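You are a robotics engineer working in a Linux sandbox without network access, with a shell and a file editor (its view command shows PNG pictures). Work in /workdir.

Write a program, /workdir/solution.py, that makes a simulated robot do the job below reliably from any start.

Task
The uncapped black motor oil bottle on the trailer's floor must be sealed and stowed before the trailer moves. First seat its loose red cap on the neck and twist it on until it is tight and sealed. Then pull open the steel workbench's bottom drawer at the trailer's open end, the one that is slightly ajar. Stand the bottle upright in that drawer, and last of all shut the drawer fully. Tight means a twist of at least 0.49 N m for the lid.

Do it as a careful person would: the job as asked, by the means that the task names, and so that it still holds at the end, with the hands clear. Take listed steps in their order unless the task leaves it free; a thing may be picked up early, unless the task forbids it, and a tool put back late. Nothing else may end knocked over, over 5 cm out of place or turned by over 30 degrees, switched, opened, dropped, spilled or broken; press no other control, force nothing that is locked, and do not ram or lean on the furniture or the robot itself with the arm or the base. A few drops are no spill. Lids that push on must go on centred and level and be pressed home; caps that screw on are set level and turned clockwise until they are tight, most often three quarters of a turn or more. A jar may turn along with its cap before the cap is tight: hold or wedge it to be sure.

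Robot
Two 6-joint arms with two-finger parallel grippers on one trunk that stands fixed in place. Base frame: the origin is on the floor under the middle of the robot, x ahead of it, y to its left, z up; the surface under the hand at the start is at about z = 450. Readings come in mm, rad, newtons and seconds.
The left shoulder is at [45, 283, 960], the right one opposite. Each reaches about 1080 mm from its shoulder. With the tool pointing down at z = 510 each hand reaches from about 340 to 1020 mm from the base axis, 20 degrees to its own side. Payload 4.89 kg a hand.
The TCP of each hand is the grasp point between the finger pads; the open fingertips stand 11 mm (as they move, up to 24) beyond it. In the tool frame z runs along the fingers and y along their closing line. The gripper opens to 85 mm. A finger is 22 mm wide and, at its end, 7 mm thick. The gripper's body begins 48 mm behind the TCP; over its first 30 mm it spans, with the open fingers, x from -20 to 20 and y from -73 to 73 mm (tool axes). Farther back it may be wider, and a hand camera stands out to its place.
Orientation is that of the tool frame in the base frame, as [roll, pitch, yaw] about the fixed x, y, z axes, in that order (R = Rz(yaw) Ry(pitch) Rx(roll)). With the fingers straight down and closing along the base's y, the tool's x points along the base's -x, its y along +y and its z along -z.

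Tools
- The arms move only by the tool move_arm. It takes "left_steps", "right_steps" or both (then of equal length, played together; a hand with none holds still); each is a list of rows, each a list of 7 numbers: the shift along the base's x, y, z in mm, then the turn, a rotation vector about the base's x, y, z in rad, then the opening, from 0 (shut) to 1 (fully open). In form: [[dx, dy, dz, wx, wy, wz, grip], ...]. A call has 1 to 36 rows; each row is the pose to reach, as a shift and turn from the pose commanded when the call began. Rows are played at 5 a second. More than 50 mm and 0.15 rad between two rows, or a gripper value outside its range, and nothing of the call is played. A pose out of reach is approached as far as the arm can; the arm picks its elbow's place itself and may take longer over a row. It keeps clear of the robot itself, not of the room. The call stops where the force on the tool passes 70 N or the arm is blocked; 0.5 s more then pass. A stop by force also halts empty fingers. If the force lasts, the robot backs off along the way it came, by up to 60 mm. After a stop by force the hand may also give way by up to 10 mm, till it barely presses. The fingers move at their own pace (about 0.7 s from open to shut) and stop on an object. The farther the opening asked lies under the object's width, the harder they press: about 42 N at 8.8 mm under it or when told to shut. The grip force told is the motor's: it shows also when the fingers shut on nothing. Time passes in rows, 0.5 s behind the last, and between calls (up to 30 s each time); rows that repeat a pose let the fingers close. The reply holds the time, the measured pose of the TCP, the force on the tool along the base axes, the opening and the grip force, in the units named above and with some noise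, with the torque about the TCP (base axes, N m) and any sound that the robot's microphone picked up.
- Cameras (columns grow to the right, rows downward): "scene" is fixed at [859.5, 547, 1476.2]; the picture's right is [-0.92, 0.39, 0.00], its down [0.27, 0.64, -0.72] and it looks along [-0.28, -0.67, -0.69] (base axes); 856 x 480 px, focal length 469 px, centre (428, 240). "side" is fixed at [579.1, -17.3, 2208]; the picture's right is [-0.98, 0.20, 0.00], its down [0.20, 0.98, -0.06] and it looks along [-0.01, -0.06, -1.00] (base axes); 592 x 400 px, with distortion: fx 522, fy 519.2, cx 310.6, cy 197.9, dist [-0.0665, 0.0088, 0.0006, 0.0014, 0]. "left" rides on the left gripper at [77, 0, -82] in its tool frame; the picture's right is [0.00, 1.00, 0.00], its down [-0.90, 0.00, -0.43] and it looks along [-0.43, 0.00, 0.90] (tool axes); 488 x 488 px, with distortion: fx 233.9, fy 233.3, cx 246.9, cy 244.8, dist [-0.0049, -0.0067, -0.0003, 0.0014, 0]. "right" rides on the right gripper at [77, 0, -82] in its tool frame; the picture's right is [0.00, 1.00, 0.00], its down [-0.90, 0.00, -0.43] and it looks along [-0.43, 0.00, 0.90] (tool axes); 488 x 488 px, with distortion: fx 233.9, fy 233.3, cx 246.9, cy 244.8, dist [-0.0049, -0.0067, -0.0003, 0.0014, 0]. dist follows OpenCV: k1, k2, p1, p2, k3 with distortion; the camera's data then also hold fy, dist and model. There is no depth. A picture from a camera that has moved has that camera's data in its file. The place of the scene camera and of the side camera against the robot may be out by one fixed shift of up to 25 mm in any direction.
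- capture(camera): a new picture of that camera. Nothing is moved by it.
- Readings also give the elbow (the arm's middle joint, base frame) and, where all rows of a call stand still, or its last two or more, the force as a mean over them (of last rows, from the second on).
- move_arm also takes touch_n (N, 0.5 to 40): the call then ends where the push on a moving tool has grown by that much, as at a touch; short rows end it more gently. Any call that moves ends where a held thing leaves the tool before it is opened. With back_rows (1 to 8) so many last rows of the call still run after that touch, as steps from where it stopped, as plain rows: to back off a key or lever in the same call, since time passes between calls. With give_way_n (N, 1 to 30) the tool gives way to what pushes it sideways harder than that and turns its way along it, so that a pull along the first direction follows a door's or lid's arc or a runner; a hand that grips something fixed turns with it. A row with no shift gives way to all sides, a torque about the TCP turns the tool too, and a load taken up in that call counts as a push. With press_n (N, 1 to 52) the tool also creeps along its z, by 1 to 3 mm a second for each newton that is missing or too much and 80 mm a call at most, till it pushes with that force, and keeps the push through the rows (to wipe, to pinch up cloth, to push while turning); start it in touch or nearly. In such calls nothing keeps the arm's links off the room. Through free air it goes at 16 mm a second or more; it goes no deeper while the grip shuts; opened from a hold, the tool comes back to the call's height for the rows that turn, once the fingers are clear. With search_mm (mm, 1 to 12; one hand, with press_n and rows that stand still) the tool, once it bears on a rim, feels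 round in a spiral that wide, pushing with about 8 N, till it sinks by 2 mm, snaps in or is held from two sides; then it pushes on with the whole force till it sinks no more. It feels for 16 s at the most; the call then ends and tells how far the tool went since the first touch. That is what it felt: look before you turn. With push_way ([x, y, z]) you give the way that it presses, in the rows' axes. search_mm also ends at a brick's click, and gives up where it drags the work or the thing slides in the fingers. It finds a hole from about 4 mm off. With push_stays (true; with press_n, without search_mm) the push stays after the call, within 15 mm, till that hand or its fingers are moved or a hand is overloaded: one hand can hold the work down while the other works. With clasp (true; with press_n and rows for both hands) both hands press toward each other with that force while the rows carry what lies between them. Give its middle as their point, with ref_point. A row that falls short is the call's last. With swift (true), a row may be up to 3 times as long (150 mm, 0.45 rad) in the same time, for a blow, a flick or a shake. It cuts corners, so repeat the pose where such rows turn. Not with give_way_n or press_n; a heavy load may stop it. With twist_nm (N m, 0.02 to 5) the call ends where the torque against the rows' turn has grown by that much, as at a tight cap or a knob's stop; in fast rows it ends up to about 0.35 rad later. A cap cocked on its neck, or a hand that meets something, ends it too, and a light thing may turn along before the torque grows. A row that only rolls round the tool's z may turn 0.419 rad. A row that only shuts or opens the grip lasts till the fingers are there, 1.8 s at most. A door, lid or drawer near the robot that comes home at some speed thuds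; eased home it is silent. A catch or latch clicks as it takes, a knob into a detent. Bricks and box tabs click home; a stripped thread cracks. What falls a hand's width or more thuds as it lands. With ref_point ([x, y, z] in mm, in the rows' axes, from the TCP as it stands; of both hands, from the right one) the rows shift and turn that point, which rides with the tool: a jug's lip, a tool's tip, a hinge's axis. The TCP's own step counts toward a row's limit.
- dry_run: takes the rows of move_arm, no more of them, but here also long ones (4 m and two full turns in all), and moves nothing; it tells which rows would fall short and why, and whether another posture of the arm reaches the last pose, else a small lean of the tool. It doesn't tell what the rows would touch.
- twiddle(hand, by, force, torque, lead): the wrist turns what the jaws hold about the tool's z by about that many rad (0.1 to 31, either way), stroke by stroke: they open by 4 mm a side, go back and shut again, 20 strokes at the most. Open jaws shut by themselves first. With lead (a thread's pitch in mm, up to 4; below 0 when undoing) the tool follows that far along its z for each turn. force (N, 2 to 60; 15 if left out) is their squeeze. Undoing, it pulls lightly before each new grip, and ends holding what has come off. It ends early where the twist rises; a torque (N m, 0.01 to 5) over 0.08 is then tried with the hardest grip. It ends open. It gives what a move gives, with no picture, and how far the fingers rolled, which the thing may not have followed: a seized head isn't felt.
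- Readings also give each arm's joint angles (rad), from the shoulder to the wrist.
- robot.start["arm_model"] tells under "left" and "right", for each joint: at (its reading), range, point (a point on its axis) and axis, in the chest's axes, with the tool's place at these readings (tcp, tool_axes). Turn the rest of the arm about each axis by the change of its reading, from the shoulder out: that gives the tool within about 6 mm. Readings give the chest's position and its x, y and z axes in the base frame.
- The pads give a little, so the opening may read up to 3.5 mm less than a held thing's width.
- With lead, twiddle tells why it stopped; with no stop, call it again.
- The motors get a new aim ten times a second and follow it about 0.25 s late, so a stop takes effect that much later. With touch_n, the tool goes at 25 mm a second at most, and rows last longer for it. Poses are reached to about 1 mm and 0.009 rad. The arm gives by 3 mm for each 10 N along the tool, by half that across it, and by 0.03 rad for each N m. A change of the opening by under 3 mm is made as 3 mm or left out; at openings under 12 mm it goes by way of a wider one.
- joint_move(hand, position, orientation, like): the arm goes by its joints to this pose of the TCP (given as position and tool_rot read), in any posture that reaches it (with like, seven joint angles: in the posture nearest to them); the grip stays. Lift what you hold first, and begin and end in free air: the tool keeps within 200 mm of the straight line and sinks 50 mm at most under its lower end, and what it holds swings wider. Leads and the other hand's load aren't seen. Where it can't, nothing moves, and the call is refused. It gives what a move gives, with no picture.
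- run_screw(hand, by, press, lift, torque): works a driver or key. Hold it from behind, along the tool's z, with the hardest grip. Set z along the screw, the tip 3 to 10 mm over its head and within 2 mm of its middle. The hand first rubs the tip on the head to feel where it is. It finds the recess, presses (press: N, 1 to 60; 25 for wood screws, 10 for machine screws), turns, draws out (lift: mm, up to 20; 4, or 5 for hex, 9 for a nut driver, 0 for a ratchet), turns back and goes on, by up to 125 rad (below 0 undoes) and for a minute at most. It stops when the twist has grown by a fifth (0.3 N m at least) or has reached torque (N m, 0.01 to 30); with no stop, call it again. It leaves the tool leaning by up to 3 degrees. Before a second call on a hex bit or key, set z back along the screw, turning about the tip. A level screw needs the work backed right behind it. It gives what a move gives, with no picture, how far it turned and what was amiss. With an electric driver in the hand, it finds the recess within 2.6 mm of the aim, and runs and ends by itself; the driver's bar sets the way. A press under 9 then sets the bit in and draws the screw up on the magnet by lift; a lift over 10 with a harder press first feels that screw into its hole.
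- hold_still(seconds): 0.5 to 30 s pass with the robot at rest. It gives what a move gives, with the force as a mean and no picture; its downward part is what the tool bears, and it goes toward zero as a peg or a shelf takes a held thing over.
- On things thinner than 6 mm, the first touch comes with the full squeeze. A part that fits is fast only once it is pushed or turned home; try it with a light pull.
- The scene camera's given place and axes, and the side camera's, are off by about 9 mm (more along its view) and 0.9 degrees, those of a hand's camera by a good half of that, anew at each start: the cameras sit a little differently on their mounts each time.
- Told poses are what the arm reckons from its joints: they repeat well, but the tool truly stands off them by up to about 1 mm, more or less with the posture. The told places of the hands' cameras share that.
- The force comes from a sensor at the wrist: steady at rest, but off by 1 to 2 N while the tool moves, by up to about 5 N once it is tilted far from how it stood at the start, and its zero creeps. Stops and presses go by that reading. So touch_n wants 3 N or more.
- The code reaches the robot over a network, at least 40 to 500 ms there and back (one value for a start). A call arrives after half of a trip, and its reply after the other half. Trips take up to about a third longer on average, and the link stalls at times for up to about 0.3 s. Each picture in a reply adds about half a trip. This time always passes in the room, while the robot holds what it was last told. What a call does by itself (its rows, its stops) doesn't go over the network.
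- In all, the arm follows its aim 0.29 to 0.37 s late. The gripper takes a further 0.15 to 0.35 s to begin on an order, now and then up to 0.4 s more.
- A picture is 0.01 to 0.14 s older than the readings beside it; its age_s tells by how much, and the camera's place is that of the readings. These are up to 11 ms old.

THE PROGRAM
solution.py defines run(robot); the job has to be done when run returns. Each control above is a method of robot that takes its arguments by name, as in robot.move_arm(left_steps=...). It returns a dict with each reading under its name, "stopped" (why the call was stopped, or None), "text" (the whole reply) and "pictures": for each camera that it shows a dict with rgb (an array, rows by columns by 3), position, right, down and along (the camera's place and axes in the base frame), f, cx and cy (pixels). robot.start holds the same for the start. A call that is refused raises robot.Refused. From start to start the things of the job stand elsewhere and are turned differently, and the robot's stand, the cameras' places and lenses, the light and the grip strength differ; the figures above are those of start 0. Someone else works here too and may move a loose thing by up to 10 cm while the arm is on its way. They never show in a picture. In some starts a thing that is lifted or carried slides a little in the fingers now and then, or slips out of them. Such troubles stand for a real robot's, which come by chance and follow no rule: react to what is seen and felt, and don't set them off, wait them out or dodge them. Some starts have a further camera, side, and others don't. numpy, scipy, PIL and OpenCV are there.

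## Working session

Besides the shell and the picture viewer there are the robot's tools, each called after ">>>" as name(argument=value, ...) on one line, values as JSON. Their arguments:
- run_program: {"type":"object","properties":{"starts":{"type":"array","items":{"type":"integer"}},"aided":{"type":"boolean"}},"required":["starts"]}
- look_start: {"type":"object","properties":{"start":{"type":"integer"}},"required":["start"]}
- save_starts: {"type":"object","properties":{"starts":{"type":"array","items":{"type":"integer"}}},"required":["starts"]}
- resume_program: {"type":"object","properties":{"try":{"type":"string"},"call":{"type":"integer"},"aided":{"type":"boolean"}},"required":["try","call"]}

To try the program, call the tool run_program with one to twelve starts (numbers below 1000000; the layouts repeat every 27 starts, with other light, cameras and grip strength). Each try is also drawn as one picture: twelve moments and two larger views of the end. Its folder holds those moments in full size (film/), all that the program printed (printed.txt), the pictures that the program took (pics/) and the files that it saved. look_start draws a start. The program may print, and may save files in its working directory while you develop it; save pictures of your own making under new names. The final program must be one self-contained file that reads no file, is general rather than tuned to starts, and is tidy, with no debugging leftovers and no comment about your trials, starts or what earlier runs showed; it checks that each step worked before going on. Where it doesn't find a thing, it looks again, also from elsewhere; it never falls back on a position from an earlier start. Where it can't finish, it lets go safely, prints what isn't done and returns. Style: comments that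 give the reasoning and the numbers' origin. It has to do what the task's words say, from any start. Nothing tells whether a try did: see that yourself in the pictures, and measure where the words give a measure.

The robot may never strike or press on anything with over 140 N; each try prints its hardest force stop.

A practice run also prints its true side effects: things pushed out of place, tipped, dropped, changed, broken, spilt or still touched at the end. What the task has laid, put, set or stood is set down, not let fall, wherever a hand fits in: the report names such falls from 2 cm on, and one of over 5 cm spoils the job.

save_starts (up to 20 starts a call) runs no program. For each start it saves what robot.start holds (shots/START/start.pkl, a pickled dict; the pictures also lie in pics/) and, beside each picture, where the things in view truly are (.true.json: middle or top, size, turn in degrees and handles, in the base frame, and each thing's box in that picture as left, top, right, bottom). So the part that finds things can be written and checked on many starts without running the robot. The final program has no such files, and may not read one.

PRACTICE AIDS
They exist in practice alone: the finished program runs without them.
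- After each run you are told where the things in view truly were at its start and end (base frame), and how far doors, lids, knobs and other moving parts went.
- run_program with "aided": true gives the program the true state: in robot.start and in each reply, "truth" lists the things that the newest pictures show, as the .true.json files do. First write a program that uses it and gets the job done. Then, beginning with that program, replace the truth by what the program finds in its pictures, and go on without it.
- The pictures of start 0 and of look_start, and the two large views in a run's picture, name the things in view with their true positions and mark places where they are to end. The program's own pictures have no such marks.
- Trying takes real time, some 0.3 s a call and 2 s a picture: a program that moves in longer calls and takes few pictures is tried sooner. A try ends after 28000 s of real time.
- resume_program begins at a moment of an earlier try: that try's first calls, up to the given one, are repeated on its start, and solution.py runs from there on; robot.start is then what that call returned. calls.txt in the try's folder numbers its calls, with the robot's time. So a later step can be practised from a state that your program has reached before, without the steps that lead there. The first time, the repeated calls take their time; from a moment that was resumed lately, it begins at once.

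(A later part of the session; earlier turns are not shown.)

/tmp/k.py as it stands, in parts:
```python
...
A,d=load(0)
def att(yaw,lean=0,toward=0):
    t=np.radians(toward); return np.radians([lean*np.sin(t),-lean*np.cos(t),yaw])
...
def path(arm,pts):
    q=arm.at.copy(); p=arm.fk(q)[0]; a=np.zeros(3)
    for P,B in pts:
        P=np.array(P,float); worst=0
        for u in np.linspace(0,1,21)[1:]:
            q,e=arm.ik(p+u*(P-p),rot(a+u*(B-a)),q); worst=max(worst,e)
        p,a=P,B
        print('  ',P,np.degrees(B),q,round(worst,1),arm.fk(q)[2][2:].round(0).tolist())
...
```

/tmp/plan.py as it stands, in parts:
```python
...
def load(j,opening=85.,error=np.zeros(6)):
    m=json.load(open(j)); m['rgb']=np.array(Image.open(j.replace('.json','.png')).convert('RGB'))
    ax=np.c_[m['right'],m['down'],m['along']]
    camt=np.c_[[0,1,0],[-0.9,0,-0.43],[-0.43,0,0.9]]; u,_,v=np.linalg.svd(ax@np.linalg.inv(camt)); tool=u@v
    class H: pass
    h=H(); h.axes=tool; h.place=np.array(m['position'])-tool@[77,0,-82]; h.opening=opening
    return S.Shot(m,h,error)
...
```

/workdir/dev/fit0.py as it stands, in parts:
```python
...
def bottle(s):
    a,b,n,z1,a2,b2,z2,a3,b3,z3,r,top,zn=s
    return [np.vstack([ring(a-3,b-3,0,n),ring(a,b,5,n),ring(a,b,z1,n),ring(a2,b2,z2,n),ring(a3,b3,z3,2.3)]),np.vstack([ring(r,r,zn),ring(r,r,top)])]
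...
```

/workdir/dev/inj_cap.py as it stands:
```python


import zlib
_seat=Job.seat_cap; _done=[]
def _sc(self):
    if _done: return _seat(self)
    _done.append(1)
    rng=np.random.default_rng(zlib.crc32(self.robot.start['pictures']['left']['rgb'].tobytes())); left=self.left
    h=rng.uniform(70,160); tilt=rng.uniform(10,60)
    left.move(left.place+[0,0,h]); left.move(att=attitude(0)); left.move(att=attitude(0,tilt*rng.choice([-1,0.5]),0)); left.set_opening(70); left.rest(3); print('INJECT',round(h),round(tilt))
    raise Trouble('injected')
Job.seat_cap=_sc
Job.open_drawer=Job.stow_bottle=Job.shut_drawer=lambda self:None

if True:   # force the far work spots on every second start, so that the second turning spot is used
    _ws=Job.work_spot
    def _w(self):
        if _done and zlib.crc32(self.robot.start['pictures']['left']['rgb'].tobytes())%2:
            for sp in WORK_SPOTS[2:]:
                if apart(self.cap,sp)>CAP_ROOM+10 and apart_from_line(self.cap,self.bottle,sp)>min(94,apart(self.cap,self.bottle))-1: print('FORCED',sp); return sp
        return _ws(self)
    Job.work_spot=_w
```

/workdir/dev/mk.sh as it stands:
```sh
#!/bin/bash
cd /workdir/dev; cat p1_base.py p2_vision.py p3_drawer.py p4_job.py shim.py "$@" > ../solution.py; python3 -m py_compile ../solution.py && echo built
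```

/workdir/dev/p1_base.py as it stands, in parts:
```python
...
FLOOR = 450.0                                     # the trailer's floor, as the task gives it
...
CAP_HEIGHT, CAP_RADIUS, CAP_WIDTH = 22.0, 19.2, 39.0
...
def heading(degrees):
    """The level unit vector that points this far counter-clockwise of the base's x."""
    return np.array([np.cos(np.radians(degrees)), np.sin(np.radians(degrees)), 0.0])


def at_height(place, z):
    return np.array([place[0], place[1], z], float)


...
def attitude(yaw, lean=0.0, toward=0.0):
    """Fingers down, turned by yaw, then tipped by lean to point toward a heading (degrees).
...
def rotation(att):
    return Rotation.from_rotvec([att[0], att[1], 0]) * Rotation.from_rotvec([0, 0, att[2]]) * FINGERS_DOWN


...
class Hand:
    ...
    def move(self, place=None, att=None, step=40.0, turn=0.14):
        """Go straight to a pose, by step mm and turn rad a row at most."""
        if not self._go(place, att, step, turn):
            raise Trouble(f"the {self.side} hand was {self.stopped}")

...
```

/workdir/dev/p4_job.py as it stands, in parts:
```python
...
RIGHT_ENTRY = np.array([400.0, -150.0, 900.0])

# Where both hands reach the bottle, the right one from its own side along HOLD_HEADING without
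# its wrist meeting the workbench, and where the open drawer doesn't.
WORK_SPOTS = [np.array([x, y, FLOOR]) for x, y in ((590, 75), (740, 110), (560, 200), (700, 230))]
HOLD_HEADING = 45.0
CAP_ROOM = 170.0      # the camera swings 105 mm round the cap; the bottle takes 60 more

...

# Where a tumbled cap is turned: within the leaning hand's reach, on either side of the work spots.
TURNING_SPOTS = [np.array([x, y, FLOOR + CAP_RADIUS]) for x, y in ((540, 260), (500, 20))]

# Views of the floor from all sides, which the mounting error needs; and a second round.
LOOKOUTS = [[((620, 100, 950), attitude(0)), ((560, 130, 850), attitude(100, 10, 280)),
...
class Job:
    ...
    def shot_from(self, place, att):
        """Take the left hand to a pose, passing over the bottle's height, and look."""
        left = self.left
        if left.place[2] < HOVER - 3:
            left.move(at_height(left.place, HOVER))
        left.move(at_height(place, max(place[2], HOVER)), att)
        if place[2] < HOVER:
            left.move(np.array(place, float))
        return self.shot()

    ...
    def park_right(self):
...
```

```bash
cd /workdir; ls shots | head -50 | tr '\n' ' '; ls shots/0 shots/0/pics; python3 - <<'E'
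import json,glob
for s in range(27):
    f=glob.glob(f'/workdir/shots/{s}/pics/*scene*.true.json')
    if not f: continue
    t=json.load(open(f[0]))
    if s==0: print(json.dumps(t)[:1500])
E
cat /tmp/k.py
```

```text
0 1 10 1000 11 12 13 14 15 16 17 18 19 2 20 21 22 23 24 25 26 27 28 3 4 5 54 6 7 8 9 shots/0:
pics
start.pkl

shots/0/pics:
000_left.json
000_left.png
000_left.true.json
000_right.json
000_right.png
000_right.true.json
000_scene.json
000_scene.png
000_scene.true.json
000_side.json
000_side.png
000_side.true.json
{"time_s": 0.0, "things": [{"name": "motor oil bottle", "centre": [631.0, 198.0, 561.0], "size": [117.0, 58.0, 223.0], "yaw": -43.0, "tilt": 0, "foot_top_z": [450.0, 673.0], "box": [450, 401, 513, 475]}, {"name": "steel workbench near bottom drawer", "centre": [713.0, -532.0, 696.0], "handles": [[713.0, -364.0, 835.0]], "moves": "slides", "axis": [0.0, 1.0, 0.0], "now": 40.0, "shut_open": [0.0, 320.0], "box": [224, 131, 447, 270]}, {"name": "tie-down strap", "centre": [375.0, -479.0, 975.0], "corners": [[450.0, -553.0, 1405.0], [364.0, -396.0, 485.0], [364.0, -396.0, 485.0], [383.0, -551.0, 1403.0]], "top_z": 1405.0, "box": [455, 0, 468, 214]}, {"name": "plywood board", "centre": [830.0, 592.0, 880.0], "size": [100.0, 840.0, 860.0], "yaw": -80.0, "tilt": 0, "foot_top_z": [450.0, 1310.0], "box": [775, 419, 856, 480]}]}
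import sys; sys.path.insert(0,'/workdir/dev')
from kin import *
np.set_printoptions(precision=2,suppress=True,linewidth=200)
A,d=load(0)
def att(yaw,lean=0,toward=0):
    t=np.radians(toward); return np.radians([lean*np.sin(t),-lean*np.cos(t),yaw])
def rot(a): return (Rot.from_rotvec([a[0],a[1],0])*Rot.from_rotvec([0,0,a[2]])).as_matrix()@np.diag([-1.,1,-1])
def path(arm,pts):
    q=arm.at.copy(); p=arm.fk(q)[0]; a=np.zeros(3)
    for P,B in pts:
        P=np.array(P,float); worst=0
        for u in np.linspace(0,1,21)[1:]:
            q,e=arm.ik(p+u*(P-p),rot(a+u*(B-a)),q); worst=max(worst,e)
        p,a=P,B
        print('  ',P,np.degrees(B),q,round(worst,1),arm.fk(q)[2][2:].round(0).tolist())
if __name__=='__main__':
  L=A['left']
  for yaw,tw in ((130,-50),(110,-70),(-50,-50),(-30,-30)):
    for tgt in ((555,-290),(680,-290),(555,-210),(800,-260)):
        B=att(yaw,25,tw); print(yaw,tw,tgt)
        path(L,[((580,60,672),B),((*tgt,1110),B),((*tgt,832),B)])
  for P in ((335,-195,1115),(280,-230,1100),(250,-300,1100),(280,-230,900),(200,-450,1100),(100,-560,1100)):
    path(A['right'],[(P,att(0))])
  for s in ((580,60),(540,20),(700,20),(720,160),(560,160),(520,220)):
    g=np.array([s[0]-21,s[1]-21,545]); print(s)
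    path(A['right'],[((400,-150,900),att(0)),(g+[-71,-71,200],att(45,30,45)),(g-[57,57,0],att(45,62,45)),(g,att(45,62,45))])
```

```bash
cd /workdir; python3 - <<'E'
import json,glob,numpy as np
rows=[]
for s in range(27):
    th={}
    for f in glob.glob(f'/workdir/shots/{s}/pics/*.true.json'):
        for t in json.load(open(f))['things']: th[t['name']]=t
    b=th.get('motor oil bottle'); c=[t for n,t in th.items() if 'cap' in n]
    d=[t for n,t in th.items() if 'drawer' in n]; p=th.get('plywood board')
    print(s,b and b['centre'],b and b['yaw'],c and c[0]['centre'],d and d[0]['handles'],d and d[0]['now'],p and p['centre'],[n for n in th if not any(k in n for k in('bottle','cap','drawer','plyw','strap'))])
E
cat > /tmp/k5.py <<'E'
import sys; sys.path.insert(0,'/tmp')
from k import *
for s in ((590,75),(450,80),(470,90),(860,110)):
    g=np.array([s[0]-21,s[1]-21,545]); print(s)
    path(A['right'],[((400,-150,900),att(0)),(g+[-71,-71,200],att(45,30,45)),(g-[57,57,0],att(45,62,45)),(g,att(45,62,45))])
    path(A['left'],[((*s,728),att(45)),((*s,728),att(120)),((*s,684),att(120)),((*s,684),att(-40)),((*s,748),att(110,25,-70)),((*s,670),att(110,25,-70)),((*s,1110),att(110,25,-70))])
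E
python3 /tmp/k5.py | cut -c1-220
```

```text
0 [631.0, 198.0, 561.0] -43.0 [] [[713.0, -364.0, 835.0]] 40.0 [830.0, 592.0, 880.0] []
1 [438.0, 90.0, 561.0] 103.0 [] [[713.0, -364.0, 835.0]] 40.0 None []
2 [636.0, 101.0, 561.0] -79.0 [] [[713.0, -364.0, 835.0]] 40.0 None []
3 [708.0, 229.0, 561.0] -180.0 [] [[713.0, -364.0, 835.0]] 40.0 None []
4 [620.0, 77.0, 561.0] -85.0 [] [[713.0, -364.0, 835.0]] 40.0 None []
5 [516.0, 45.0, 561.0] 61.0 [] [[713.0, -364.0, 835.0]] 40.0 None []
6 [518.0, 69.0, 561.0] -52.0 [] [[713.0, -364.0, 835.0]] 40.0 None []
7 [579.0, 128.0, 561.0] 113.0 [] [[713.0, -364.0, 835.0]] 40.0 None []
8 [508.0, 22.0, 561.0] 96.0 [] [[713.0, -364.0, 835.0]] 40.0 None []
9 [748.0, 128.0, 561.0] -167.0 [] [[713.0, -364.0, 835.0]] 40.0 None []
10 [601.0, -36.0, 561.0] 66.0 [] [[713.0, -364.0, 835.0]] 40.0 None ['power cord', 'hitch ball']
11 [701.0, 167.0, 561.0] -91.0 [] [[713.0, -364.0, 835.0]] 40.0 [830.0, 592.0, 880.0] []
12 [517.0, 12.0, 561.0] 156.0 [] [[713.0, -364.0, 835.0]] 40.0 None []
13 [698.0, 57.0, 561.0] -50.0 [] [[713.0, -364.0, 835.0]] 40.0 None []
14 [536.0, 83.0, 561.0] 135.0 [] [[713.0, -364.0, 835.0]] 40.0 None []
15 [455.0, 82.0, 561.0] 64.0 [] [[712.0, -364.0, 835.0]] 40.0 None []
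16 [643.0, 290.0, 561.0] -120.0 [] [[713.0, -364.0, 835.0]] 40.0 [830.0, 592.0, 880.0] ['narrow locker lower door']
17 [615.0, 74.0, 561.0] -170.0 [] [[713.0, -364.0, 835.0]] 40.0 None []
18 [490.0, -3.0, 561.0] -134.0 [] [[713.0, -364.0, 835.0]] 40.0 None ['power cord']
19 [683.0, -29.0, 561.0] -17.0 [] [[713.0, -364.0, 835.0]] 40.0 None []
20 [381.0, -46.0, 561.0] 94.0 [] [[713.0, -364.0, 835.0]] 40.0 None []
21 [570.0, -43.0, 561.0] 145.0 [] [[713.0, -364.0, 835.0]] 40.0 None []
22 [468.0, -73.0, 561.0] 80.0 [] [[713.0, -364.0, 835.0]] 40.0 None []
23 [661.0, 26.0, 561.0] -103.0 [] [[713.0, -364.0, 835.0]] 40.0 None []
24 [515.0, 125.0, 561.0] -83.0 [] [[713.0, -364.0, 835.0]] 40.0 None []
25 [650.0, 190.0, 561.0] 56.0 [] [[713.0, -364.0, 835.0]] 40.0 None []
26 [703.0, 133.0, 561.0] 132.0 [] [[713.0, -364.0, 835.0]] 40.0 None []
(590, 75)
   [ 400. -150.  900.] [0. 0. 0.] [0.36 0.01 2.23 2.24 1.57 0.36] 0.1 [[62.0, -412.0, 1385.0], [351.0, -304.0, 1142.0], [306.0, -185.0, 1142.0], [400.0, -150.0, 1042.0]]
   [498. -17. 745.] [ 21.21 -21.21  45.  ] [ 0.45  0.69  2.2   3.39  1.4  -0.3 ] 0.0 [[302.0, -296.0, 1287.0], [388.0, -255.0, 907.0], [333.0, -141.0, 907.0], [448.0, -67.0, 868.0]]
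   [512.  -3. 545.] [ 43.84 -43.84  45.  ] [ 0.38  1.59  1.8   4.44  1.22 -0.2 ] 0.0 [[451.0, -254.0, 952.0], [362.0, -291.0, 572.0], [315.0, -173.0, 572.0], [423.0, -92.0, 612.0]]
   [569.  54. 545.] [ 43.84 -43.84  45.  ] [ 0.45  1.56  1.61  4.23  1.28 -0.16] 0.0 [[439.0, -228.0, 963.0], [429.0, -233.0, 572.0], [374.0, -119.0, 572.0], [480.0, -35.0, 612.0]]
   [590.  75. 728.] [ 0.  0. 45.] [0.36 0.72 1.77 2.49 1.57 1.15] 0.0 [[318.0, 314.0, 1281.0], [542.0, 229.0, 970.0], [497.0, 111.0, 970.0], [590.0, 75.0, 870.0]]
   [590.  75. 728.] [  0.   0. 120.] [0.36 0.72 1.77 2.49 1.57 2.46] 0.0 [[318.0, 314.0, 1281.0], [542.0, 229.0, 970.0], [497.0, 111.0, 970.0], [590.0, 75.0, 870.0]]
   [590.  75. 684.] [  0.   0. 120.] [0.36 0.8  1.77 2.57 1.57 2.46] 0.0 [[343.0, 305.0, 1255.0], [542.0, 229.0, 926.0], [497.0, 111.0, 926.0], [590.0, 75.0, 826.0]]
   [590.  75. 684.] [  0.   0. -40.] [ 0.36  0.8   1.77  2.57  1.57 -0.33] 0.0 [[343.0, 305.0, 1255.0], [542.0, 229.0, 926.0], [497.0, 111.0, 926.0], [590.0, 75.0, 826.0]]
   [590.  75. 748.] [-23.49  -8.55 110.  ] [0.22 0.67 2.   2.92 1.21 2.19] 0.0 [[316.0, 355.0, 1293.0], [488.0, 316.0, 943.0], [460.0, 192.0, 943.0], [570.0, 131.0, 877.0]]
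   [590.  75. 670.] [-23.49  -8.55 110.  ] [0.22 0.86 1.97 3.08 1.21 2.19] 0.0 [[372.0, 343.0, 1238.0], [488.0, 316.0, 865.0], [460.0, 192.0, 865.0], [569.0, 131.0, 799.0]]
   [ 590.   75. 1110.] [-23.49  -8.55 110.  ] [0.22 0.13 1.63 2.01 1.21 2.19] 0.0 [[113.0, 401.0, 1381.0], [488.0, 316.0, 1305.0], [460.0, 192.0, 1305.0], [570.0, 131.0, 1239.0]]
(450, 80)
   [ 400. -150.  900.] [0. 0. 0.] [0.36 0.01 2.23 2.24 1.57 0.36] 0.1 [[62.0, -412.0, 1385.0], [351.0, -304.0, 1142.0], [306.0, -185.0, 1142.0], [400.0, -150.0, 1042.0]]
   [358. -12. 745.] [ 21.21 -21.21  45.  ] [ 0.63  0.66  2.44  3.62  1.5  -0.13] 0.0 [[265.0, -261.0, 1297.0], [278.0, -251.0, 905.0], [203.0, -149.0, 905.0], [308.0, -62.0, 868.0]]
   [372.   2. 545.] [ 43.84 -43.84  45.  ] [ 0.6   1.67  1.96  4.71  1.4  -0.09] 0.0 [[406.0, -177.0, 916.0], [253.0, -281.0, 571.0], [182.0, -176.0, 571.0], [283.0, -87.0, 612.0]]
   [429.  59. 545.] [ 43.84 -43.84  45.  ] [ 0.64  1.6   1.81  4.48  1.44 -0.07] 0.0 [[397.0, -162.0, 949.0], [315.0, -222.0, 571.0], [240.0, -120.0, 571.0], [340.0, -30.0, 612.0]]
   [450.  80. 728.] [ 0.  0. 45.] [0.46 0.56 2.12 2.68 1.57 1.24] 0.0 [[259.0, 315.0, 1321.0], [416.0, 238.0, 970.0], [360.0, 124.0, 970.0], [450.0, 80.0, 870.0]]
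   [450.  80. 728.] [  0.   0. 120.] [0.45 0.56 2.12 2.68 1.57 2.55] 0.0 [[259.0, 315.0, 1321.0], [416.0, 238.0, 970.0], [360.0, 124.0, 970.0], [450.0, 80.0, 870.0]]
   [450.  80. 684.] [  0.   0. 120.] [0.45 0.67 2.12 2.79 1.57 2.55] 0.0 [[293.0, 298.0, 1294.0], [416.0, 238.0, 926.0], [360.0, 124.0, 926.0], [450.0, 80.0, 826.0]]
   [450.  80. 684.] [  0.   0. -40.] [ 0.46  0.67  2.12  2.79  1.57 -0.24] 0.0 [[293.0, 298.0, 1294.0], [416.0, 238.0, 926.0], [360.0, 124.0, 926.0], [450.0, 80.0, 826.0]]
   [450.  80. 748.] [-23.49  -8.55 110.  ] [0.29 0.55 2.36 3.18 1.22 2.25] 0.0 [[271.0, 351.0, 1322.0], [358.0, 325.0, 941.0], [323.0, 203.0, 941.0], [430.0, 136.0, 877.0]]
   [450.  80. 670.] [-23.49  -8.55 110.  ] [0.29 0.8  2.32 3.39 1.22 2.25] 0.0 [[352.0, 327.0, 1255.0], [358.0, 325.0, 863.0], [323.0, 203.0, 863.0], [429.0, 136.0, 799.0]]
   [ 450.   80. 1110.] [-23.49  -8.55 110.  ] [ 0.29 -0.17  1.94  2.04  1.22  2.25] 0.0 [[-11.0, 433.0, 1379.0], [358.0, 325.0, 1303.0], [323.0, 203.0, 1303.0], [430.0, 136.0, 1239.0]]
(470, 90)
   [ 400. -150.  900.] [0. 0. 0.] [0.36 0.01 2.23 2.24 1.57 0.36] 0.1 [[62.0, -412.0, 1385.0], [351.0, -304.0, 1142.0], [306.0, -185.0, 1142.0], [400.0, -150.0, 1042.0]]
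   [378.  -2. 745.] [ 21.21 -21.21  45.  ] [ 0.62  0.66  2.39  3.57  1.49 -0.14] 0.0 [[268.0, -262.0, 1296.0], [296.0, -241.0, 905.0], [222.0, -138.0, 905.0], [328.0, -52.0, 868.0]]
   [392.  12. 545.] [ 43.84 -43.84  45.  ] [ 0.59  1.65  1.93  4.65  1.39 -0.09] 0.0 [[409.0, -180.0, 926.0], [271.0, -271.0, 571.0], [201.0, -165.0, 571.0], [303.0, -77.0, 612.0]]
   [449.  69. 545.] [ 43.84 -43.84  45.  ] [ 0.63  1.58  1.77  4.43  1.43 -0.07] 0.0 [[400.0, -165.0, 954.0], [334.0, -213.0, 571.0], [260.0, -110.0, 571.0], [360.0, -20.0, 612.0]]
   [470.  90. 728.] [ 0.  0. 45.] [0.42 0.57 2.1  2.66 1.57 1.21] 0.0 [[266.0, 320.0, 1318.0], [431.0, 247.0, 970.0], [379.0, 131.0, 970.0], [470.0, 90.0, 870.0]]
   [470.  90. 728.] [  0.   0. 120.] [0.42 0.57 2.1  2.66 1.57 2.51] 0.0 [[266.0, 320.0, 1318.0], [431.0, 247.0, 970.0], [379.0, 131.0, 970.0], [470.0, 90.0, 870.0]]
   [470.  90. 684.] [  0.   0. 120.] [0.42 0.68 2.09 2.77 1.57 2.51] 0.0 [[300.0, 305.0, 1291.0], [431.0, 247.0, 926.0], [379.0, 131.0, 926.0], [470.0, 90.0, 826.0]]
   [470.  90. 684.] [  0.   0. -40.] [ 0.42  0.68  2.09  2.77  1.57 -0.28] 0.0 [[300.0, 305.0, 1291.0], [431.0, 247.0, 926.0], [379.0, 131.0, 926.0], [470.0, 90.0, 826.0]]
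   [470.  90. 748.] [-23.49  -8.55 110.  ] [0.25 0.56 2.33 3.14 1.21 2.22] 0.0 [[276.0, 358.0, 1321.0], [373.0, 333.0, 942.0], [341.0, 210.0, 942.0], [450.0, 146.0, 877.0]]
   [470.  90. 670.] [-23.49  -8.55 110.  ] [0.25 0.8  2.29 3.35 1.21 2.22] 0.0 [[354.0, 338.0, 1256.0], [373.0, 333.0, 864.0], [341.0, 210.0, 864.0], [449.0, 146.0, 799.0]]
   [ 470.   90. 1110.] [-23.49  -8.55 110.  ] [ 0.25 -0.14  1.91  2.02  1.21  2.22] 0.0 [[0.0, 428.0, 1381.0], [373.0, 333.0, 1304.0], [341.0, 210.0, 1304.0], [450.0, 146.0, 1239.0]]
(860, 110)
   [ 400. -150.  900.] [0. 0. 0.] [0.36 0.01 2.23 2.24 1.57 0.36] 0.1 [[62.0, -412.0, 1385.0], [351.0, -304.0, 1142.0], [306.0, -185.0, 1142.0], [400.0, -150.0, 1042.0]]
   [768.  18. 745.] [ 21.21 -21.21  45.  ] [ 0.33  0.97  1.43  2.88  1.35 -0.4 ] 0.0 [[390.0, -301.0, 1200.0], [639.0, -216.0, 909.0], [598.0, -96.0, 909.0], [718.0, -32.0, 868.0]]
   [782.  32. 545.] [ 43.84 -43.84  45.  ] [ 0.28  1.63  1.1   3.76  1.13 -0.26] 0.0 [[466.0, -298.0, 933.0], [616.0, -255.0, 573.0], [581.0, -133.0, 573.0], [693.0, -57.0, 612.0]]
   [839.  89. 545.] [ 43.84 -43.84  45.  ] [ 0.33  1.76  0.72  3.51  1.17 -0.23] 0.1 [[453.0, -277.0, 881.0], [681.0, -199.0, 573.0], [640.0, -79.0, 573.0], [750.0, 0.0, 612.0]]
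   [860. 110. 728.] [ 0.  0. 45.] [0.21 1.16 0.83 1.99 1.57 1.  ] 0.0 [[439.0, 331.0, 1130.0], [789.0, 255.0, 970.0], [762.0, 131.0, 970.0], [860.0, 110.0, 870.0]]
   [860. 110. 728.] [  0.   0. 120.] [0.21 1.16 0.83 1.99 1.57 2.31] 0.0 [[439.0, 331.0, 1130.0], [789.0, 255.0, 970.0], [762.0, 131.0, 970.0], [860.0, 110.0, 870.0]]
   [860. 110. 684.] [  0.   0. 120.] [0.21 1.22 0.83 2.05 1.57 2.31] 0.0 [[449.0, 329.0, 1106.0], [789.0, 255.0, 926.0], [762.0, 131.0, 926.0], [860.0, 110.0, 826.0]]
   [860. 110. 684.] [  0.   0. -40.] [ 0.21  1.22  0.83  2.05  1.57 -0.49] 0.0 [[449.0, 329.0, 1106.0], [789.0, 255.0, 926.0], [762.0, 131.0, 926.0], [860.0, 110.0, 826.0]]
   [860. 110. 748.] [-23.49  -8.55 110.  ] [0.1  1.04 1.15 2.39 1.18 2.06] 0.0 [[424.0, 375.0, 1176.0], [741.0, 343.0, 947.0], [728.0, 216.0, 947.0], [840.0, 166.0, 877.0]]
   [860. 110. 670.] [-23.49  -8.55 110.  ] [0.1  1.16 1.13 2.49 1.18 2.06] 0.0 [[448.0, 373.0, 1128.0], [741.0, 343.0, 869.0], [728.0, 216.0, 869.0], [839.0, 166.0, 799.0]]
   [ 860.  110. 1110.] [-23.49  -8.55 110.  ] [0.1  0.77 0.69 1.66 1.18 2.06] 0.0 [[353.0, 383.0, 1266.0], [741.0, 343.0, 1309.0], [728.0, 216.0, 1309.0], [840.0, 166.0, 1239.0]]
```

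```bash
cd /workdir; cat > /tmp/spots.py <<'E'
import pickle,glob,re,json,numpy as np,sys
sys.path.insert(0,'/workdir/dev')
import os
cache='/tmp/layouts.json'
if not os.path.exists(cache):
    L={}
    for f in sorted(glob.glob('/workdir/runs/*/shots.pkl')):
        s=int(re.search(r'start(\d+)',f).group(1))%27
        if s in L: continue
        try: P=pickle.load(open(f,'rb'))
        except Exception: continue
        b=c=None
        for p in P[:5]:
            for t in (p.get('truth') or []):
                if 'bottle' in t['name'] and 'cap' not in t['name'] and b is None: b=t['centre'][:2]
                if 'cap' in t['name'] and c is None: c=t['centre'][:2]
        if b and c: L[s]=(b,c)
    json.dump(L,open(cache,'w'))
L=json.load(open(cache)); print(len(L)); print(sorted((int(k),v) for k,v in L.items()))
def apart(a,b): return float(np.hypot(a[0]-b[0],a[1]-b[1]))
def afl(p,s,e):
    w=e-s; sh=np.clip((p-s)@w/max(w@w,1e-6),0,1); return apart(p,s+sh*w)
rng=np.random.default_rng(0)
for spots in ([(590,75),(740,110),(560,200),(700,230)],[(590,75),(740,110),(450,80),(860,110)],[(590,75),(740,110),(450,80),(860,110),(560,200)]):
    spots=np.array(spots,float)
    for mode in ('none','moved','fallen'):
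        cnt=np.zeros(len(spots),int); room=path=0; n=0
        for b,c in L.values():
            for k in range(1 if mode=='none' else 200):
                B,C=np.array(b,float),np.array(c,float)
                a=rng.uniform(0,6.283); d=rng.uniform(40,100)*np.array([np.cos(a),np.sin(a)])
                if mode=='moved':
                    if k%2: B+=d
                    else: C+=d
                if mode=='fallen':
                    C=C+(spots[0]-C)*rng.uniform(0,1)+rng.normal(0,80,2); B=spots[0].copy()
                if apart(B,C)<60: continue
                def parts(s): return apart(C,s)-180, afl(C,B,s)-min(94,apart(B,C))
                i=max(range(len(spots)),key=lambda i:min(*parts(spots[i]),0)); r,p=parts(spots[i])
                cnt[i]+=1; n+=1; room+=r<-13; path+=p<-25
        print(mode,cnt,'no room %.3f  path blocked %.3f'%(room/n,path/n))
    print()
E
python3 /tmp/spots.py
```

```text
0
[]Traceback (most recent call last):
  File "/tmp/spots.py", line 41, in <module>
    print(mode,cnt,'no room %.3f  path blocked %.3f'%(room/n,path/n))
                                                      ~~~~^~
ZeroDivisionError: division by zero
```

```bash
cd /workdir; rm /tmp/layouts.json; ls runs | tr '\n' ' ' | cut -c1-2500; echo; ls runs/012_start3 2>/dev/null; python3 - <<'E'
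import pickle,glob
for f in sorted(glob.glob('/workdir/runs/01[0-6]*/shots.pkl'))[::9]:
    P=pickle.load(open(f,'rb'))
    print(f,len(P),[ (t['name'],t['centre']) for p in P[:3] for t in (p.get('truth') or [])][:6])
E
```

```text
003_start0 004_start0 004_start1 005_start0 006_start1 006_start14 006_start15 006_start16 006_start2 006_start3 006_start7 006_start9 007_start0 007_start1 007_start13 007_start20 007_start3 007_start6 008_start5 009_start5 010_start5 011_start0 012_start0 013_start0 014_start0 015_start0 015_start1 016_start10 016_start11 016_start12 016_start13 016_start2 016_start3 016_start4 016_start5 016_start6 016_start7 016_start8 016_start9 017_start14 017_start15 017_start16 017_start17 017_start18 017_start19 017_start20 017_start21 017_start22 017_start23 017_start24 017_start25 018_start13 018_start2 018_start26 019_start101 019_start102 019_start103 019_start104 019_start105 019_start106 019_start107 019_start108 019_start109 019_start110 019_start111 019_start112 020_start113 020_start114 020_start115 020_start116 020_start117 020_start118 020_start119 020_start120 020_start121 020_start122 020_start123 020_start124 021_start124 022_start124 023_start124 024_start0 024_start1 024_start2 024_start3 024_start4 024_start5 024_start6 024_start7 025_start1 025_start10 025_start8 026_start10 026_start11 026_start12 026_start13 026_start8 026_start9 

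/workdir/runs/011_start0/shots.pkl 9 [('motor oil bottle', [631.0, 198.0, 561.0]), ('steel workbench near bottom drawer', [713.0, -532.0, 696.0]), ('tie-down strap', [375.0, -479.0, 975.0]), ('motor oil bottle', [631.0, 198.0, 561.0]), ('steel workbench near bottom drawer', [713.0, -532.0, 696.0]), ('tie-down strap', [375.0, -479.0, 975.0])]Traceback (most recent call last):
  File "<stdin>", line 4, in <module>
KeyError: 'centre'
```

```bash
cd /workdir; python3 - <<'E'
import glob,re,json
L={}
for f in sorted(glob.glob('/workdir/runs/01[5-8]*/log.txt')):
    s=int(re.search(r'start(\d+)',f).group(1))%27
    b=None
    for g in glob.glob(f'/workdir/shots/{s}/pics/*.true.json'):
        for t in json.load(open(g))['things']:
            if t['name']=='motor oil bottle': b=t['centre'][:2]
    for l in open(f):
        if 'take_cap>grasp>set_opening' in l:
            c=json.loads(re.search(r'p=(\[.*?\])',l).group(1))[:2]; L[s]=(b,[round(v) for v in c]); break
json.dump(L,open('/tmp/layouts.json','w'))
E
python3 /tmp/spots.py
```

```text
27
[(0, [[631.0, 198.0], [500, 250]]), (1, [[438.0, 90.0], [500, 249]]), (2, [[636.0, 101.0], [500, 249]]), (3, [[708.0, 229.0], [500, 250]]), (4, [[620.0, 77.0], [501, 250]]), (5, [[516.0, 45.0], [500, 250]]), (6, [[518.0, 69.0], [500, 250]]), (7, [[579.0, 128.0], [500, 249]]), (8, [[508.0, 22.0], [500, 249]]), (9, [[748.0, 128.0], [500, 250]]), (10, [[601.0, -36.0], [500, 250]]), (11, [[701.0, 167.0], [500, 250]]), (12, [[517.0, 12.0], [500, 251]]), (13, [[698.0, 57.0], [500, 250]]), (14, [[536.0, 83.0], [499, 250]]), (15, [[455.0, 82.0], [500, 250]]), (16, [[643.0, 290.0], [500, 249]]), (17, [[615.0, 74.0], [501, 250]]), (18, [[490.0, -3.0], [500, 249]]), (19, [[683.0, -29.0], [499, 250]]), (20, [[381.0, -46.0], [500, 250]]), (21, [[570.0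, -43.0], [501, 250]]), (22, [[468.0, -73.0], [500, 249]]), (23, [[661.0, 26.0], [500, 249]]), (24, [[515.0, 125.0], [500, 250]]), (25, [[650.0, 190.0], [499, 251]]), (26, [[703.0, 133.0], [500, 250]])]
none [27  0  0  0] no room 0.000  path blocked 0.000
moved [4371  998    0    2] no room 0.000  path blocked 0.000
fallen [1774 2471  353   60] no room 0.140  path blocked 0.013

none [27  0  0  0] no room 0.000  path blocked 0.000
moved [4374  967    0   27] no room 0.000  path blocked 0.001
fallen [1580 2029  851  212] no room 0.000  path blocked 0.000

none [27  0  0  0  0] no room 0.000  path blocked 0.000
moved [4360  982    3   37    0] no room 0.000  path blocked 0.000
fallen [1585 2010  839  213   16] no room 0.000  path blocked 0.000
```

```bash
cd /workdir/dev; python3 - <<'E'
s=open('p4_job.py').read()
old=s[s.index("# Where both hands reach the bottle"):s.index("HOLD_HEADING = 45.0")]
new='''# Where both hands reach the bottle, the right one from its own side along HOLD_HEADING without
# its wrist meeting the workbench, and where the open drawer doesn't. They span more than twice
# CAP_ROOM, so one of them is clear of the cap wherever that lies.
WORK_SPOTS = [np.array([x, y, FLOOR]) for x, y in ((590, 75), (740, 110), (450, 80), (860, 110))]
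'''
s=s.replace(old,new)
old=s[s.index("# Where a tumbled cap is turned"):s.index("# Views of the floor")]
new='''# Where a tumbled cap is turned: the leaning hand stays clear of the work spots and the plywood.
TURNING_SPOT = np.array([540.0, 260.0, FLOOR + CAP_RADIUS])

'''
s=s.replace(old,new)
s=s.replace('''        left = self.left
        spot = max(TURNING_SPOTS, key=lambda spot: abs(spot[1] - self.bottle[1]))
''','''        left, spot = self.left, TURNING_SPOT
''')
open('p4_job.py','w').write(s)
t=open('inj_cap.py').read(); t=t[:t.index("if True:   # force")].rstrip()+'\n'; open('inj_cap.py','w').write(t)
open('inj_spot.py','w').write('''

import zlib
def _w(self):
    sp=WORK_SPOTS[1+zlib.crc32(self.robot.start['pictures']['left']['rgb'].tobytes())%3]; print('FORCED',sp); return sp
Job.work_spot=_w
''')
E
python3 - <<'E'
import pickle,zlib
for s in range(27):
    p=pickle.load(open(f'/workdir/shots/{s}/start.pkl','rb'))
    print(s,1+zlib.crc32(p['pictures']['left']['rgb'].tobytes())%3,end='; ')
E
cd /workdir/dev; ./mk.sh inj_spot.py
```

```text
0 2; 1 1; 2 2; 3 2; 4 2; 5 3; 6 3; 7 3; 8 2; 9 3; 10 1; 11 2; 12 3; 13 2; 14 3; 15 1; 16 1; 17 2; 18 3; 19 1; 20 1; 21 2; 22 2; 23 3; 24 3; 25 2; 26 3; built
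```

>>> run_program(starts=[2,22,9,23,10])

```text
start 2: the program ran to its end; ended at 349 s after 184 calls; force stops 0; side effects: none; picture: runs/027_start2/film.png
truly, at the start (base frame, mm): motor oil bottle middle [636.0, 101.0, 561.0], turned -79.0 degrees; steel workbench near bottom drawer middle [713.0, -532.0, 696.0], slid to 40.0 (shut 0.0, open 320.0); tie-down strap middle [375.0, -479.0, 975.0]
truly, at the end (base frame, mm): steel workbench near bottom drawer middle [713.0, -572.0, 696.0], slid to 0.0 (shut 0.0, open 320.0); tie-down strap middle [375.0, -479.0, 975.0]
truly, parts that move: steel workbench near bottom drawer slides from 0 (shut) to 320 (open) mm: 40 at the start, 0 to 319.8 on the way, 0 at the end; generator starter handle slides from 0 (shut) to 280 (open) mm: -0 at the start, -0 to -0 on the way, -0 at the end; generator ignition switch turns from 0 (shut) to 50 (open) degrees: -0 at the start, -0 to -0 on the way, -0 at the end; steel workbench near fourth drawer slides from 0 (shut) to 320 (open) mm: 0 at the start, 0 to 0 on the way, 0 at the end; steel workbench near third drawer slides from 0 (shut) to 320 (open) mm: 0 at the start, 0 to 0 on the way, 0 at the end; steel workbench near second drawer slides from 0 (shut) to 320 (open) mm: 0 at the start, 0 to 0 on the way, 0 at the end
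FORCED [740. 110. 450.]
The cap is tight: 0.77 N m.
The drawer is open: 319 mm.
The bottle stands in the drawer.
The drawer is shut: flush within 0.7 mm.
The job is done.

start 22: the program ran to its end; ended at 363 s after 184 calls; force stops 0; side effects: none; picture: runs/027_start22/film.png
truly, at the start (base frame, mm): motor oil bottle middle [468.0, -73.0, 561.0], turned 80.0 degrees; steel workbench near bottom drawer middle [713.0, -532.0, 696.0], slid to 40.0 (shut 0.0, open 320.0); steel workbench near bottom drawer inside top [713.0, -595.0, 610.0], turned -180.0 degrees; tie-down strap middle [375.0, -479.0, 975.0]
truly, at the end (base frame, mm): steel workbench near bottom drawer middle [713.0, -572.0, 696.0], slid to 0.0 (shut 0.0, open 320.0); tie-down strap middle [375.0, -479.0, 975.0]
truly, parts that move: steel workbench near bottom drawer slides from 0 (shut) to 320 (open) mm: 40 at the start, -0 to 319.8 on the way, 0 at the end; generator ignition switch turns from 0 (shut) to 50 (open) degrees: -0 at the start, -0 to -0 on the way, -0 at the end; steel workbench near fourth drawer slides from 0 (shut) to 320 (open) mm: 0 at the start, 0 to 0 on the way, 0 at the end; steel workbench near third drawer slides from 0 (shut) to 320 (open) mm: 0 at the start, 0 to 0 on the way, 0 at the end; steel workbench near second drawer slides from 0 (shut) to 320 (open) mm: 0 at the start, 0 to 0 on the way, 0 at the end; steel workbench near top drawer slides from 0 (shut) to 320 (open) mm: 0 at the start, 0 to 0 on the way, 0 at the end
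FORCED [740. 110. 450.]
The cap is tight: 0.75 N m.
The drawer is open: 319 mm.
The bottle stands in the drawer.
The drawer is shut: flush within 1.1 mm.
The job is done.

start 9: the program ran to its end; ended at 388 s after 226 calls; force stops 0; side effects: none; picture: runs/027_start9/film.png
truly, at the start (base frame, mm): motor oil bottle middle [748.0, 128.0, 561.0], turned -167.0 degrees; steel workbench near bottom drawer middle [713.0, -532.0, 696.0], slid to 40.0 (shut 0.0, open 320.0); steel workbench near bottom drawer inside top [713.0, -595.0, 610.0], turned -180.0 degrees; tie-down strap middle [375.0, -479.0, 975.0]
truly, at the end (base frame, mm): motor oil bottle middle [450.0, 81.0, 561.0], turned -135.0 degrees; steel workbench near bottom drawer middle [713.0, -532.0, 696.0], slid to 40.0 (shut 0.0, open 320.0); steel workbench near bottom drawer inside top [713.0, -595.0, 610.0], turned -180.0 degrees; tie-down strap middle [375.0, -479.0, 975.0]
truly, parts that move: steel workbench near bottom drawer slides from 0 (shut) to 320 (open) mm: 40 at the start, 40 to 40 on the way, 40 at the end; generator starter handle slides from 0 (shut) to 280 (open) mm: -0 at the start, -0 to -0 on the way, -0 at the end; generator ignition switch turns from 0 (shut) to 50 (open) degrees: -0 at the start, -0 to -0 on the way, -0 at the end
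FORCED [450.  80. 450.]
Trouble: the right hand can't reach [373.   4. 545.].
FORCED [450.  80. 450.]
Trouble: the right hand can't reach [372.   4. 545.].
FORCED [450.  80. 450.]
Trouble: the right hand can't reach [372.   4. 545.].
FORCED [450.  80. 450.]
Trouble: the right hand can't reach [373.   4. 545.].
FORCED [450.  80. 450.]
Trouble: the right hand can't reach [372.   4. 545.].
FORCED [450.  80. 450.]
Trouble: the right hand can't reach [372.   4. 545.].
FORCED [450.  80. 450.]
Trouble: the right hand can't reach [373.   4. 545.].
Not done: cap the bottle, open the drawer, stand the bottle in the drawer, shut the drawer.

start 23: the program ran to its end; ended at 328 s after 179 calls; force stops 0; side effects: none; picture: runs/027_start23/film.png
truly, at the start (base frame, mm): motor oil bottle middle [661.0, 26.0, 561.0], turned -103.0 degrees; steel workbench near bottom drawer middle [713.0, -532.0, 696.0], slid to 40.0 (shut 0.0, open 320.0); tie-down strap middle [375.0, -479.0, 975.0]
truly, at the end (base frame, mm): motor oil bottle middle [553.0, -534.0, 721.0], turned -136.0 degrees; steel workbench near bottom drawer middle [713.0, -572.0, 696.0], slid to 0.0 (shut 0.0, open 320.0); tie-down strap middle [375.0, -479.0, 975.0]
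truly, parts that move: steel workbench near bottom drawer slides from 0 (shut) to 320 (open) mm: 40 at the start, 0 to 319.8 on the way, 0 at the end; steel workbench near fourth drawer slides from 0 (shut) to 320 (open) mm: 0 at the start, 0 to 0 on the way, 0 at the end; steel workbench near third drawer slides from 0 (shut) to 320 (open) mm: 0 at the start, 0 to 0 on the way, 0 at the end; steel workbench near second drawer slides from 0 (shut) to 320 (open) mm: 0 at the start, 0 to 0 on the way, 0 at the end; steel workbench near top drawer slides from 0 (shut) to 320 (open) mm: 0 at the start, 0 to 0 on the way, 0 at the end
FORCED [740. 110. 450.]
The cap is tight: 0.70 N m.
The drawer is open: 320 mm.
The bottle stands in the drawer.
The drawer is shut: flush within 0.1 mm.
The job is done.

start 10: the program ran to its end; ended at 333 s after 185 calls; force stops 0; side effects: none; picture: runs/027_start10/film.png
truly, at the start (base frame, mm): motor oil bottle middle [601.0, -36.0, 561.0], turned 66.0 degrees; steel workbench near bottom drawer middle [713.0, -532.0, 696.0], slid to 40.0 (shut 0.0, open 320.0); steel workbench near bottom drawer inside top [713.0, -595.0, 610.0], turned -180.0 degrees; tie-down strap middle [375.0, -479.0, 975.0]; steel workbench near third drawer middle [713.0, -588.0, 1039.0], slid to 0.0 (shut 0.0, open 320.0); steel workbench near fourth drawer middle [713.0, -586.0, 1148.0], slid to 0.0 (shut 0.0, open 320.0); steel workbench near second drawer middle [713.0, -581.0, 907.0], slid to 0.0 (shut 0.0, open 320.0); steel workbench near top drawer middle [713.0, -588.0, 1258.0], slid to 0.0 (shut 0.0, open 320.0); power cord middle [296.0, -574.0, 716.0]; hitch ball middle [615.0, -446.0, 664.0], turned -160.0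 degrees
truly, at the end (base frame, mm): motor oil bottle middle [553.0, -627.0, 721.0], turned 44.0 degrees; steel workbench near bottom drawer middle [713.0, -572.0, 696.0], slid to 0.0 (shut 0.0, open 320.0); tie-down strap middle [375.0, -479.0, 975.0]
truly, parts that move: steel workbench near bottom drawer slides from 0 (shut) to 320 (open) mm: 40 at the start, -0 to 319.8 on the way, 0 at the end; steel workbench near third drawer slides from 0 (shut) to 320 (open) mm: 0 at the start, 0 to 0 on the way, 0 at the end; steel workbench near fourth drawer slides from 0 (shut) to 320 (open) mm: 0 at the start, 0 to 0 on the way, 0 at the end; steel workbench near second drawer slides from 0 (shut) to 320 (open) mm: 0 at the start, 0 to 0 on the way, 0 at the end; steel workbench near top drawer slides from 0 (shut) to 320 (open) mm: 0 at the start, 0 to 0 on the way, 0 at the end
FORCED [740. 110. 450.]
The cap is tight: 0.78 N m.
The drawer is open: 319 mm.
The bottle stands in the drawer.
The drawer is shut: flush within 1.0 mm.
The job is done.
```

```bash
cd /workdir; grep -n "right" runs/027_start9/log.txt | head -8 | cut -c1-500; python3 - <<'E'
import pickle
p=pickle.load(open('/workdir/shots/0/start.pkl','rb'))
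for j in p['arm_model']['right']['joints'] if 'joints' in p['arm_model']['right'] else [p['arm_model']['right']]: print(j)
E
```

```text
1:1 t=1.5 attempt>cap_bottle>park_right>move right n=4 {} p=[290.0, -215.5, 1099.6] F=[0.7, -1.2, -0.7] T=[0.16, 0.11, 0.01] o=85.2 q6=0.278  
34:30 t=59.0 attempt>cap_bottle>hold_bottle>move right n=6 {} p=[399.4, -149.6, 900.3] F=[0.0, -0.9, -0.5] T=[0.11, 0.02, 0.02] o=85.2 q6=0.358  
35:31 t=62.6 attempt>cap_bottle>hold_bottle>move right n=10 {} p=[359.7, -10.1, 744.7] F=[1.3, -0.1, 1.6] T=[-0.1, 0.25, 0.08] o=85.2 q6=-0.134  
39:34 t=65.8 attempt>cap_bottle>hold_bottle>move right n=6 {} p=[360.9, -8.2, 711.6] F=[2.3, -0.3, 3.0] T=[-0.16, 0.45, 0.18] o=85.2 q6=-0.133  ["right hand out of reach, approached as far as the arm can: row 2 (row 2: the arm would meet the robot's body; short by 33.0 mm and 0.087 rad)"]
43:39 t=71.0 attempt>cap_bottle>park_right>set_opening right n=3 {} p=[360.9, -8.2, 711.5] F=[3.2, -0.6, 2.8] T=[-0.11, 0.53, 0.25] o=85.2 q6=-0.133  
44:40 t=72.0 attempt>cap_bottle>park_right>move right n=1 {} p=[360.2, -9.3, 711.9] F=[2.8, -0.5, 1.6] T=[-0.06, 0.41, 0.21] o=85.2 q6=-0.133  
45:41 t=74.7 attempt>cap_bottle>park_right>move right n=6 {} p=[346.9, -22.8, 911.6] F=[1.5, -0.3, 1.0] T=[-0.04, 0.24, 0.1] o=85.2 q6=-0.141  
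46:42 t=77.5 attempt>cap_bottle>park_right>move right n=10 {} p=[399.9, -149.9, 899.8] F=[0.2, -0.6, -0.8] T=[0.07, 0.05, 0.0] o=85.2 q6=0.361  
{'at': [0.22881, -0.14591, 0.0, 2.01219, 1.86715, 1.57184, 0.22881], 'range': [[-2.96706, 2.96706], [-1.65806, 1.95477], [0.0, 0.0], [0.03491, 2.86234], [-1.15192, 4.76475], [-2.96706, 2.96706], [-3.05433, 3.05433]], 'point': [[60.0, -420.0, 0.0], [28.7, -285.6, 0.0], [28.7, -285.6, 0.0], [-1.8, -427.2, 420.5], [363.5, -342.2, 306.3], [334.7, -218.5, 306.3], [432.2, -195.9, 206.4]], 'axis': [[0.0, 0.0, 1.0], [-0.2268, 0.9739, 0.0], [0.0, 0.0, 0.0], [-0.2268, 0.9739, 0.0], [0.2268, -0.9739, 0.0], [-0.974, -0.2268, -0.0009], [0.0011, -0.0009, -1.0]], 'slides': [False, False, False, False, False, False, False], 'tcp': [432.3, -196.0, 64.4], 'tool_axes': [[-1.0, 0.0, -0.0011], [0.0, 1.0, -0.0009], [0.0011, -0.0009, -1.0]]}
```

```bash
cd /workdir/dev; cat > e6.py <<'E'

def run(robot):
    job=Job(robot); right=job.right; job.park_right(); right.move(RIGHT_ENTRY, attitude(0))
    for s in [(x,y) for y in (75,110) for x in (480,500,520,540,560,860,890)]:
      res=[]
      for way in (40,50):
        grip=at_height(s,FLOOR+95)-30*heading(way)
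        wp=[(right.place,right.att),(grip-100*heading(way)+[0,0,200],attitude(way,30,way)),(grip-80*heading(way),attitude(way,62,way)),(grip,attitude(way,62,way))]
        rows=[]
        for (p,a),(q,b) in zip(wp,wp[1:]):
            for u in np.linspace(0,1,9)[1:]:
                rows.append([*map(float,p+u*(q-p)-right.place),*map(float,(rotation(a+u*(b-a))*rotation(right.att).inv()).as_rotvec()),1.0])
        t=robot.dry_run(right_steps=rows)['text']
        res.append(t.split('\n')[0][:130])
      print(s,res)
E
./mk.sh e6.py
```

```text
built
```

>>> run_program(starts=[9])

```text
start 9: the program ran to its end; ended at 9 s after 30 calls; force stops 0; side effects: none; picture: runs/028_start9/film.png
truly, at the start (base frame, mm): motor oil bottle middle [748.0, 128.0, 561.0], turned -167.0 degrees; steel workbench near bottom drawer middle [713.0, -532.0, 696.0], slid to 40.0 (shut 0.0, open 320.0); steel workbench near bottom drawer inside top [713.0, -595.0, 610.0], turned -180.0 degrees; tie-down strap middle [375.0, -479.0, 975.0]
truly, at the end (base frame, mm): motor oil bottle middle [748.0, 128.0, 561.0], turned -167.0 degrees; steel workbench near bottom drawer middle [713.0, -532.0, 696.0], slid to 40.0 (shut 0.0, open 320.0); tie-down strap middle [375.0, -479.0, 975.0]
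truly, parts that move: steel workbench near bottom drawer slides from 0 (shut) to 320 (open) mm: 40 at the start, 40 to 40 on the way, 40 at the end
(480, 75) ["right hand would fall short: row 10, 11, 12, 13, 14, 15, 16, 17, 18, 19, 20, 21, 22, 23, 24 (row 10: the arm would meet the robot'", 'every row is in reach']
(500, 75) ["right hand would fall short: row 12, 13, 14 (row 12: the arm would meet the robot's body; short by 19.0 mm and 0.052 rad; another ", 'every row is in reach']
(520, 75) ['every row is in reach', 'every row is in reach']
(540, 75) ['every row is in reach', 'every row is in reach']
(560, 75) ['every row is in reach', 'every row is in reach']
(860, 75) ['every row is in reach', 'every row is in reach']
(890, 75) ['every row is in reach', 'every row is in reach']
(480, 110) ["right hand would fall short: row 10, 11, 12, 13, 14, 15, 16, 17, 18, 19, 20, 21, 22, 23, 24 (row 10: the arm would meet the robot'", 'every row is in reach']
(500, 110) ['every row is in reach', 'every row is in reach']
(520, 110) ['every row is in reach', 'every row is in reach']
(540, 110) ['every row is in reach', 'every row is in reach']
(560, 110) ['every row is in reach', 'every row is in reach']
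(860, 110) ['every row is in reach', 'every row is in reach']
(890, 110) ['every row is in reach', 'every row is in reach']
```

```bash
cd /workdir/dev; sed -i 's/((590, 75), (740, 110), (450, 80), (860, 110))/((590, 75), (740, 110), (520, 75), (880, 110))/' p4_job.py; sed -i 's/WORK_SPOTS\[1+zlib.crc32(\(.*\))%3\]/WORK_SPOTS[2+zlib.crc32(\1)%2]/' inj_spot.py; cat inj_spot.py; sed -i 's/for spots in (.*/for spots in ([(590,75),(740,110),(520,75),(880,110)],):/' /tmp/spots.py; python3 /tmp/spots.py | tail -4; ./mk.sh inj_spot.py
```

```text
import zlib
def _w(self):
    sp=WORK_SPOTS[2+zlib.crc32(self.robot.start['pictures']['left']['rgb'].tobytes())%2]; print('FORCED',sp); return sp
Job.work_spot=_w
none [27  0  0  0] no room 0.000  path blocked 0.000
moved [4371  971    0   29] no room 0.000  path blocked 0.000
fallen [1634 1974  393  657] no room 0.023  path blocked 0.012

built
```

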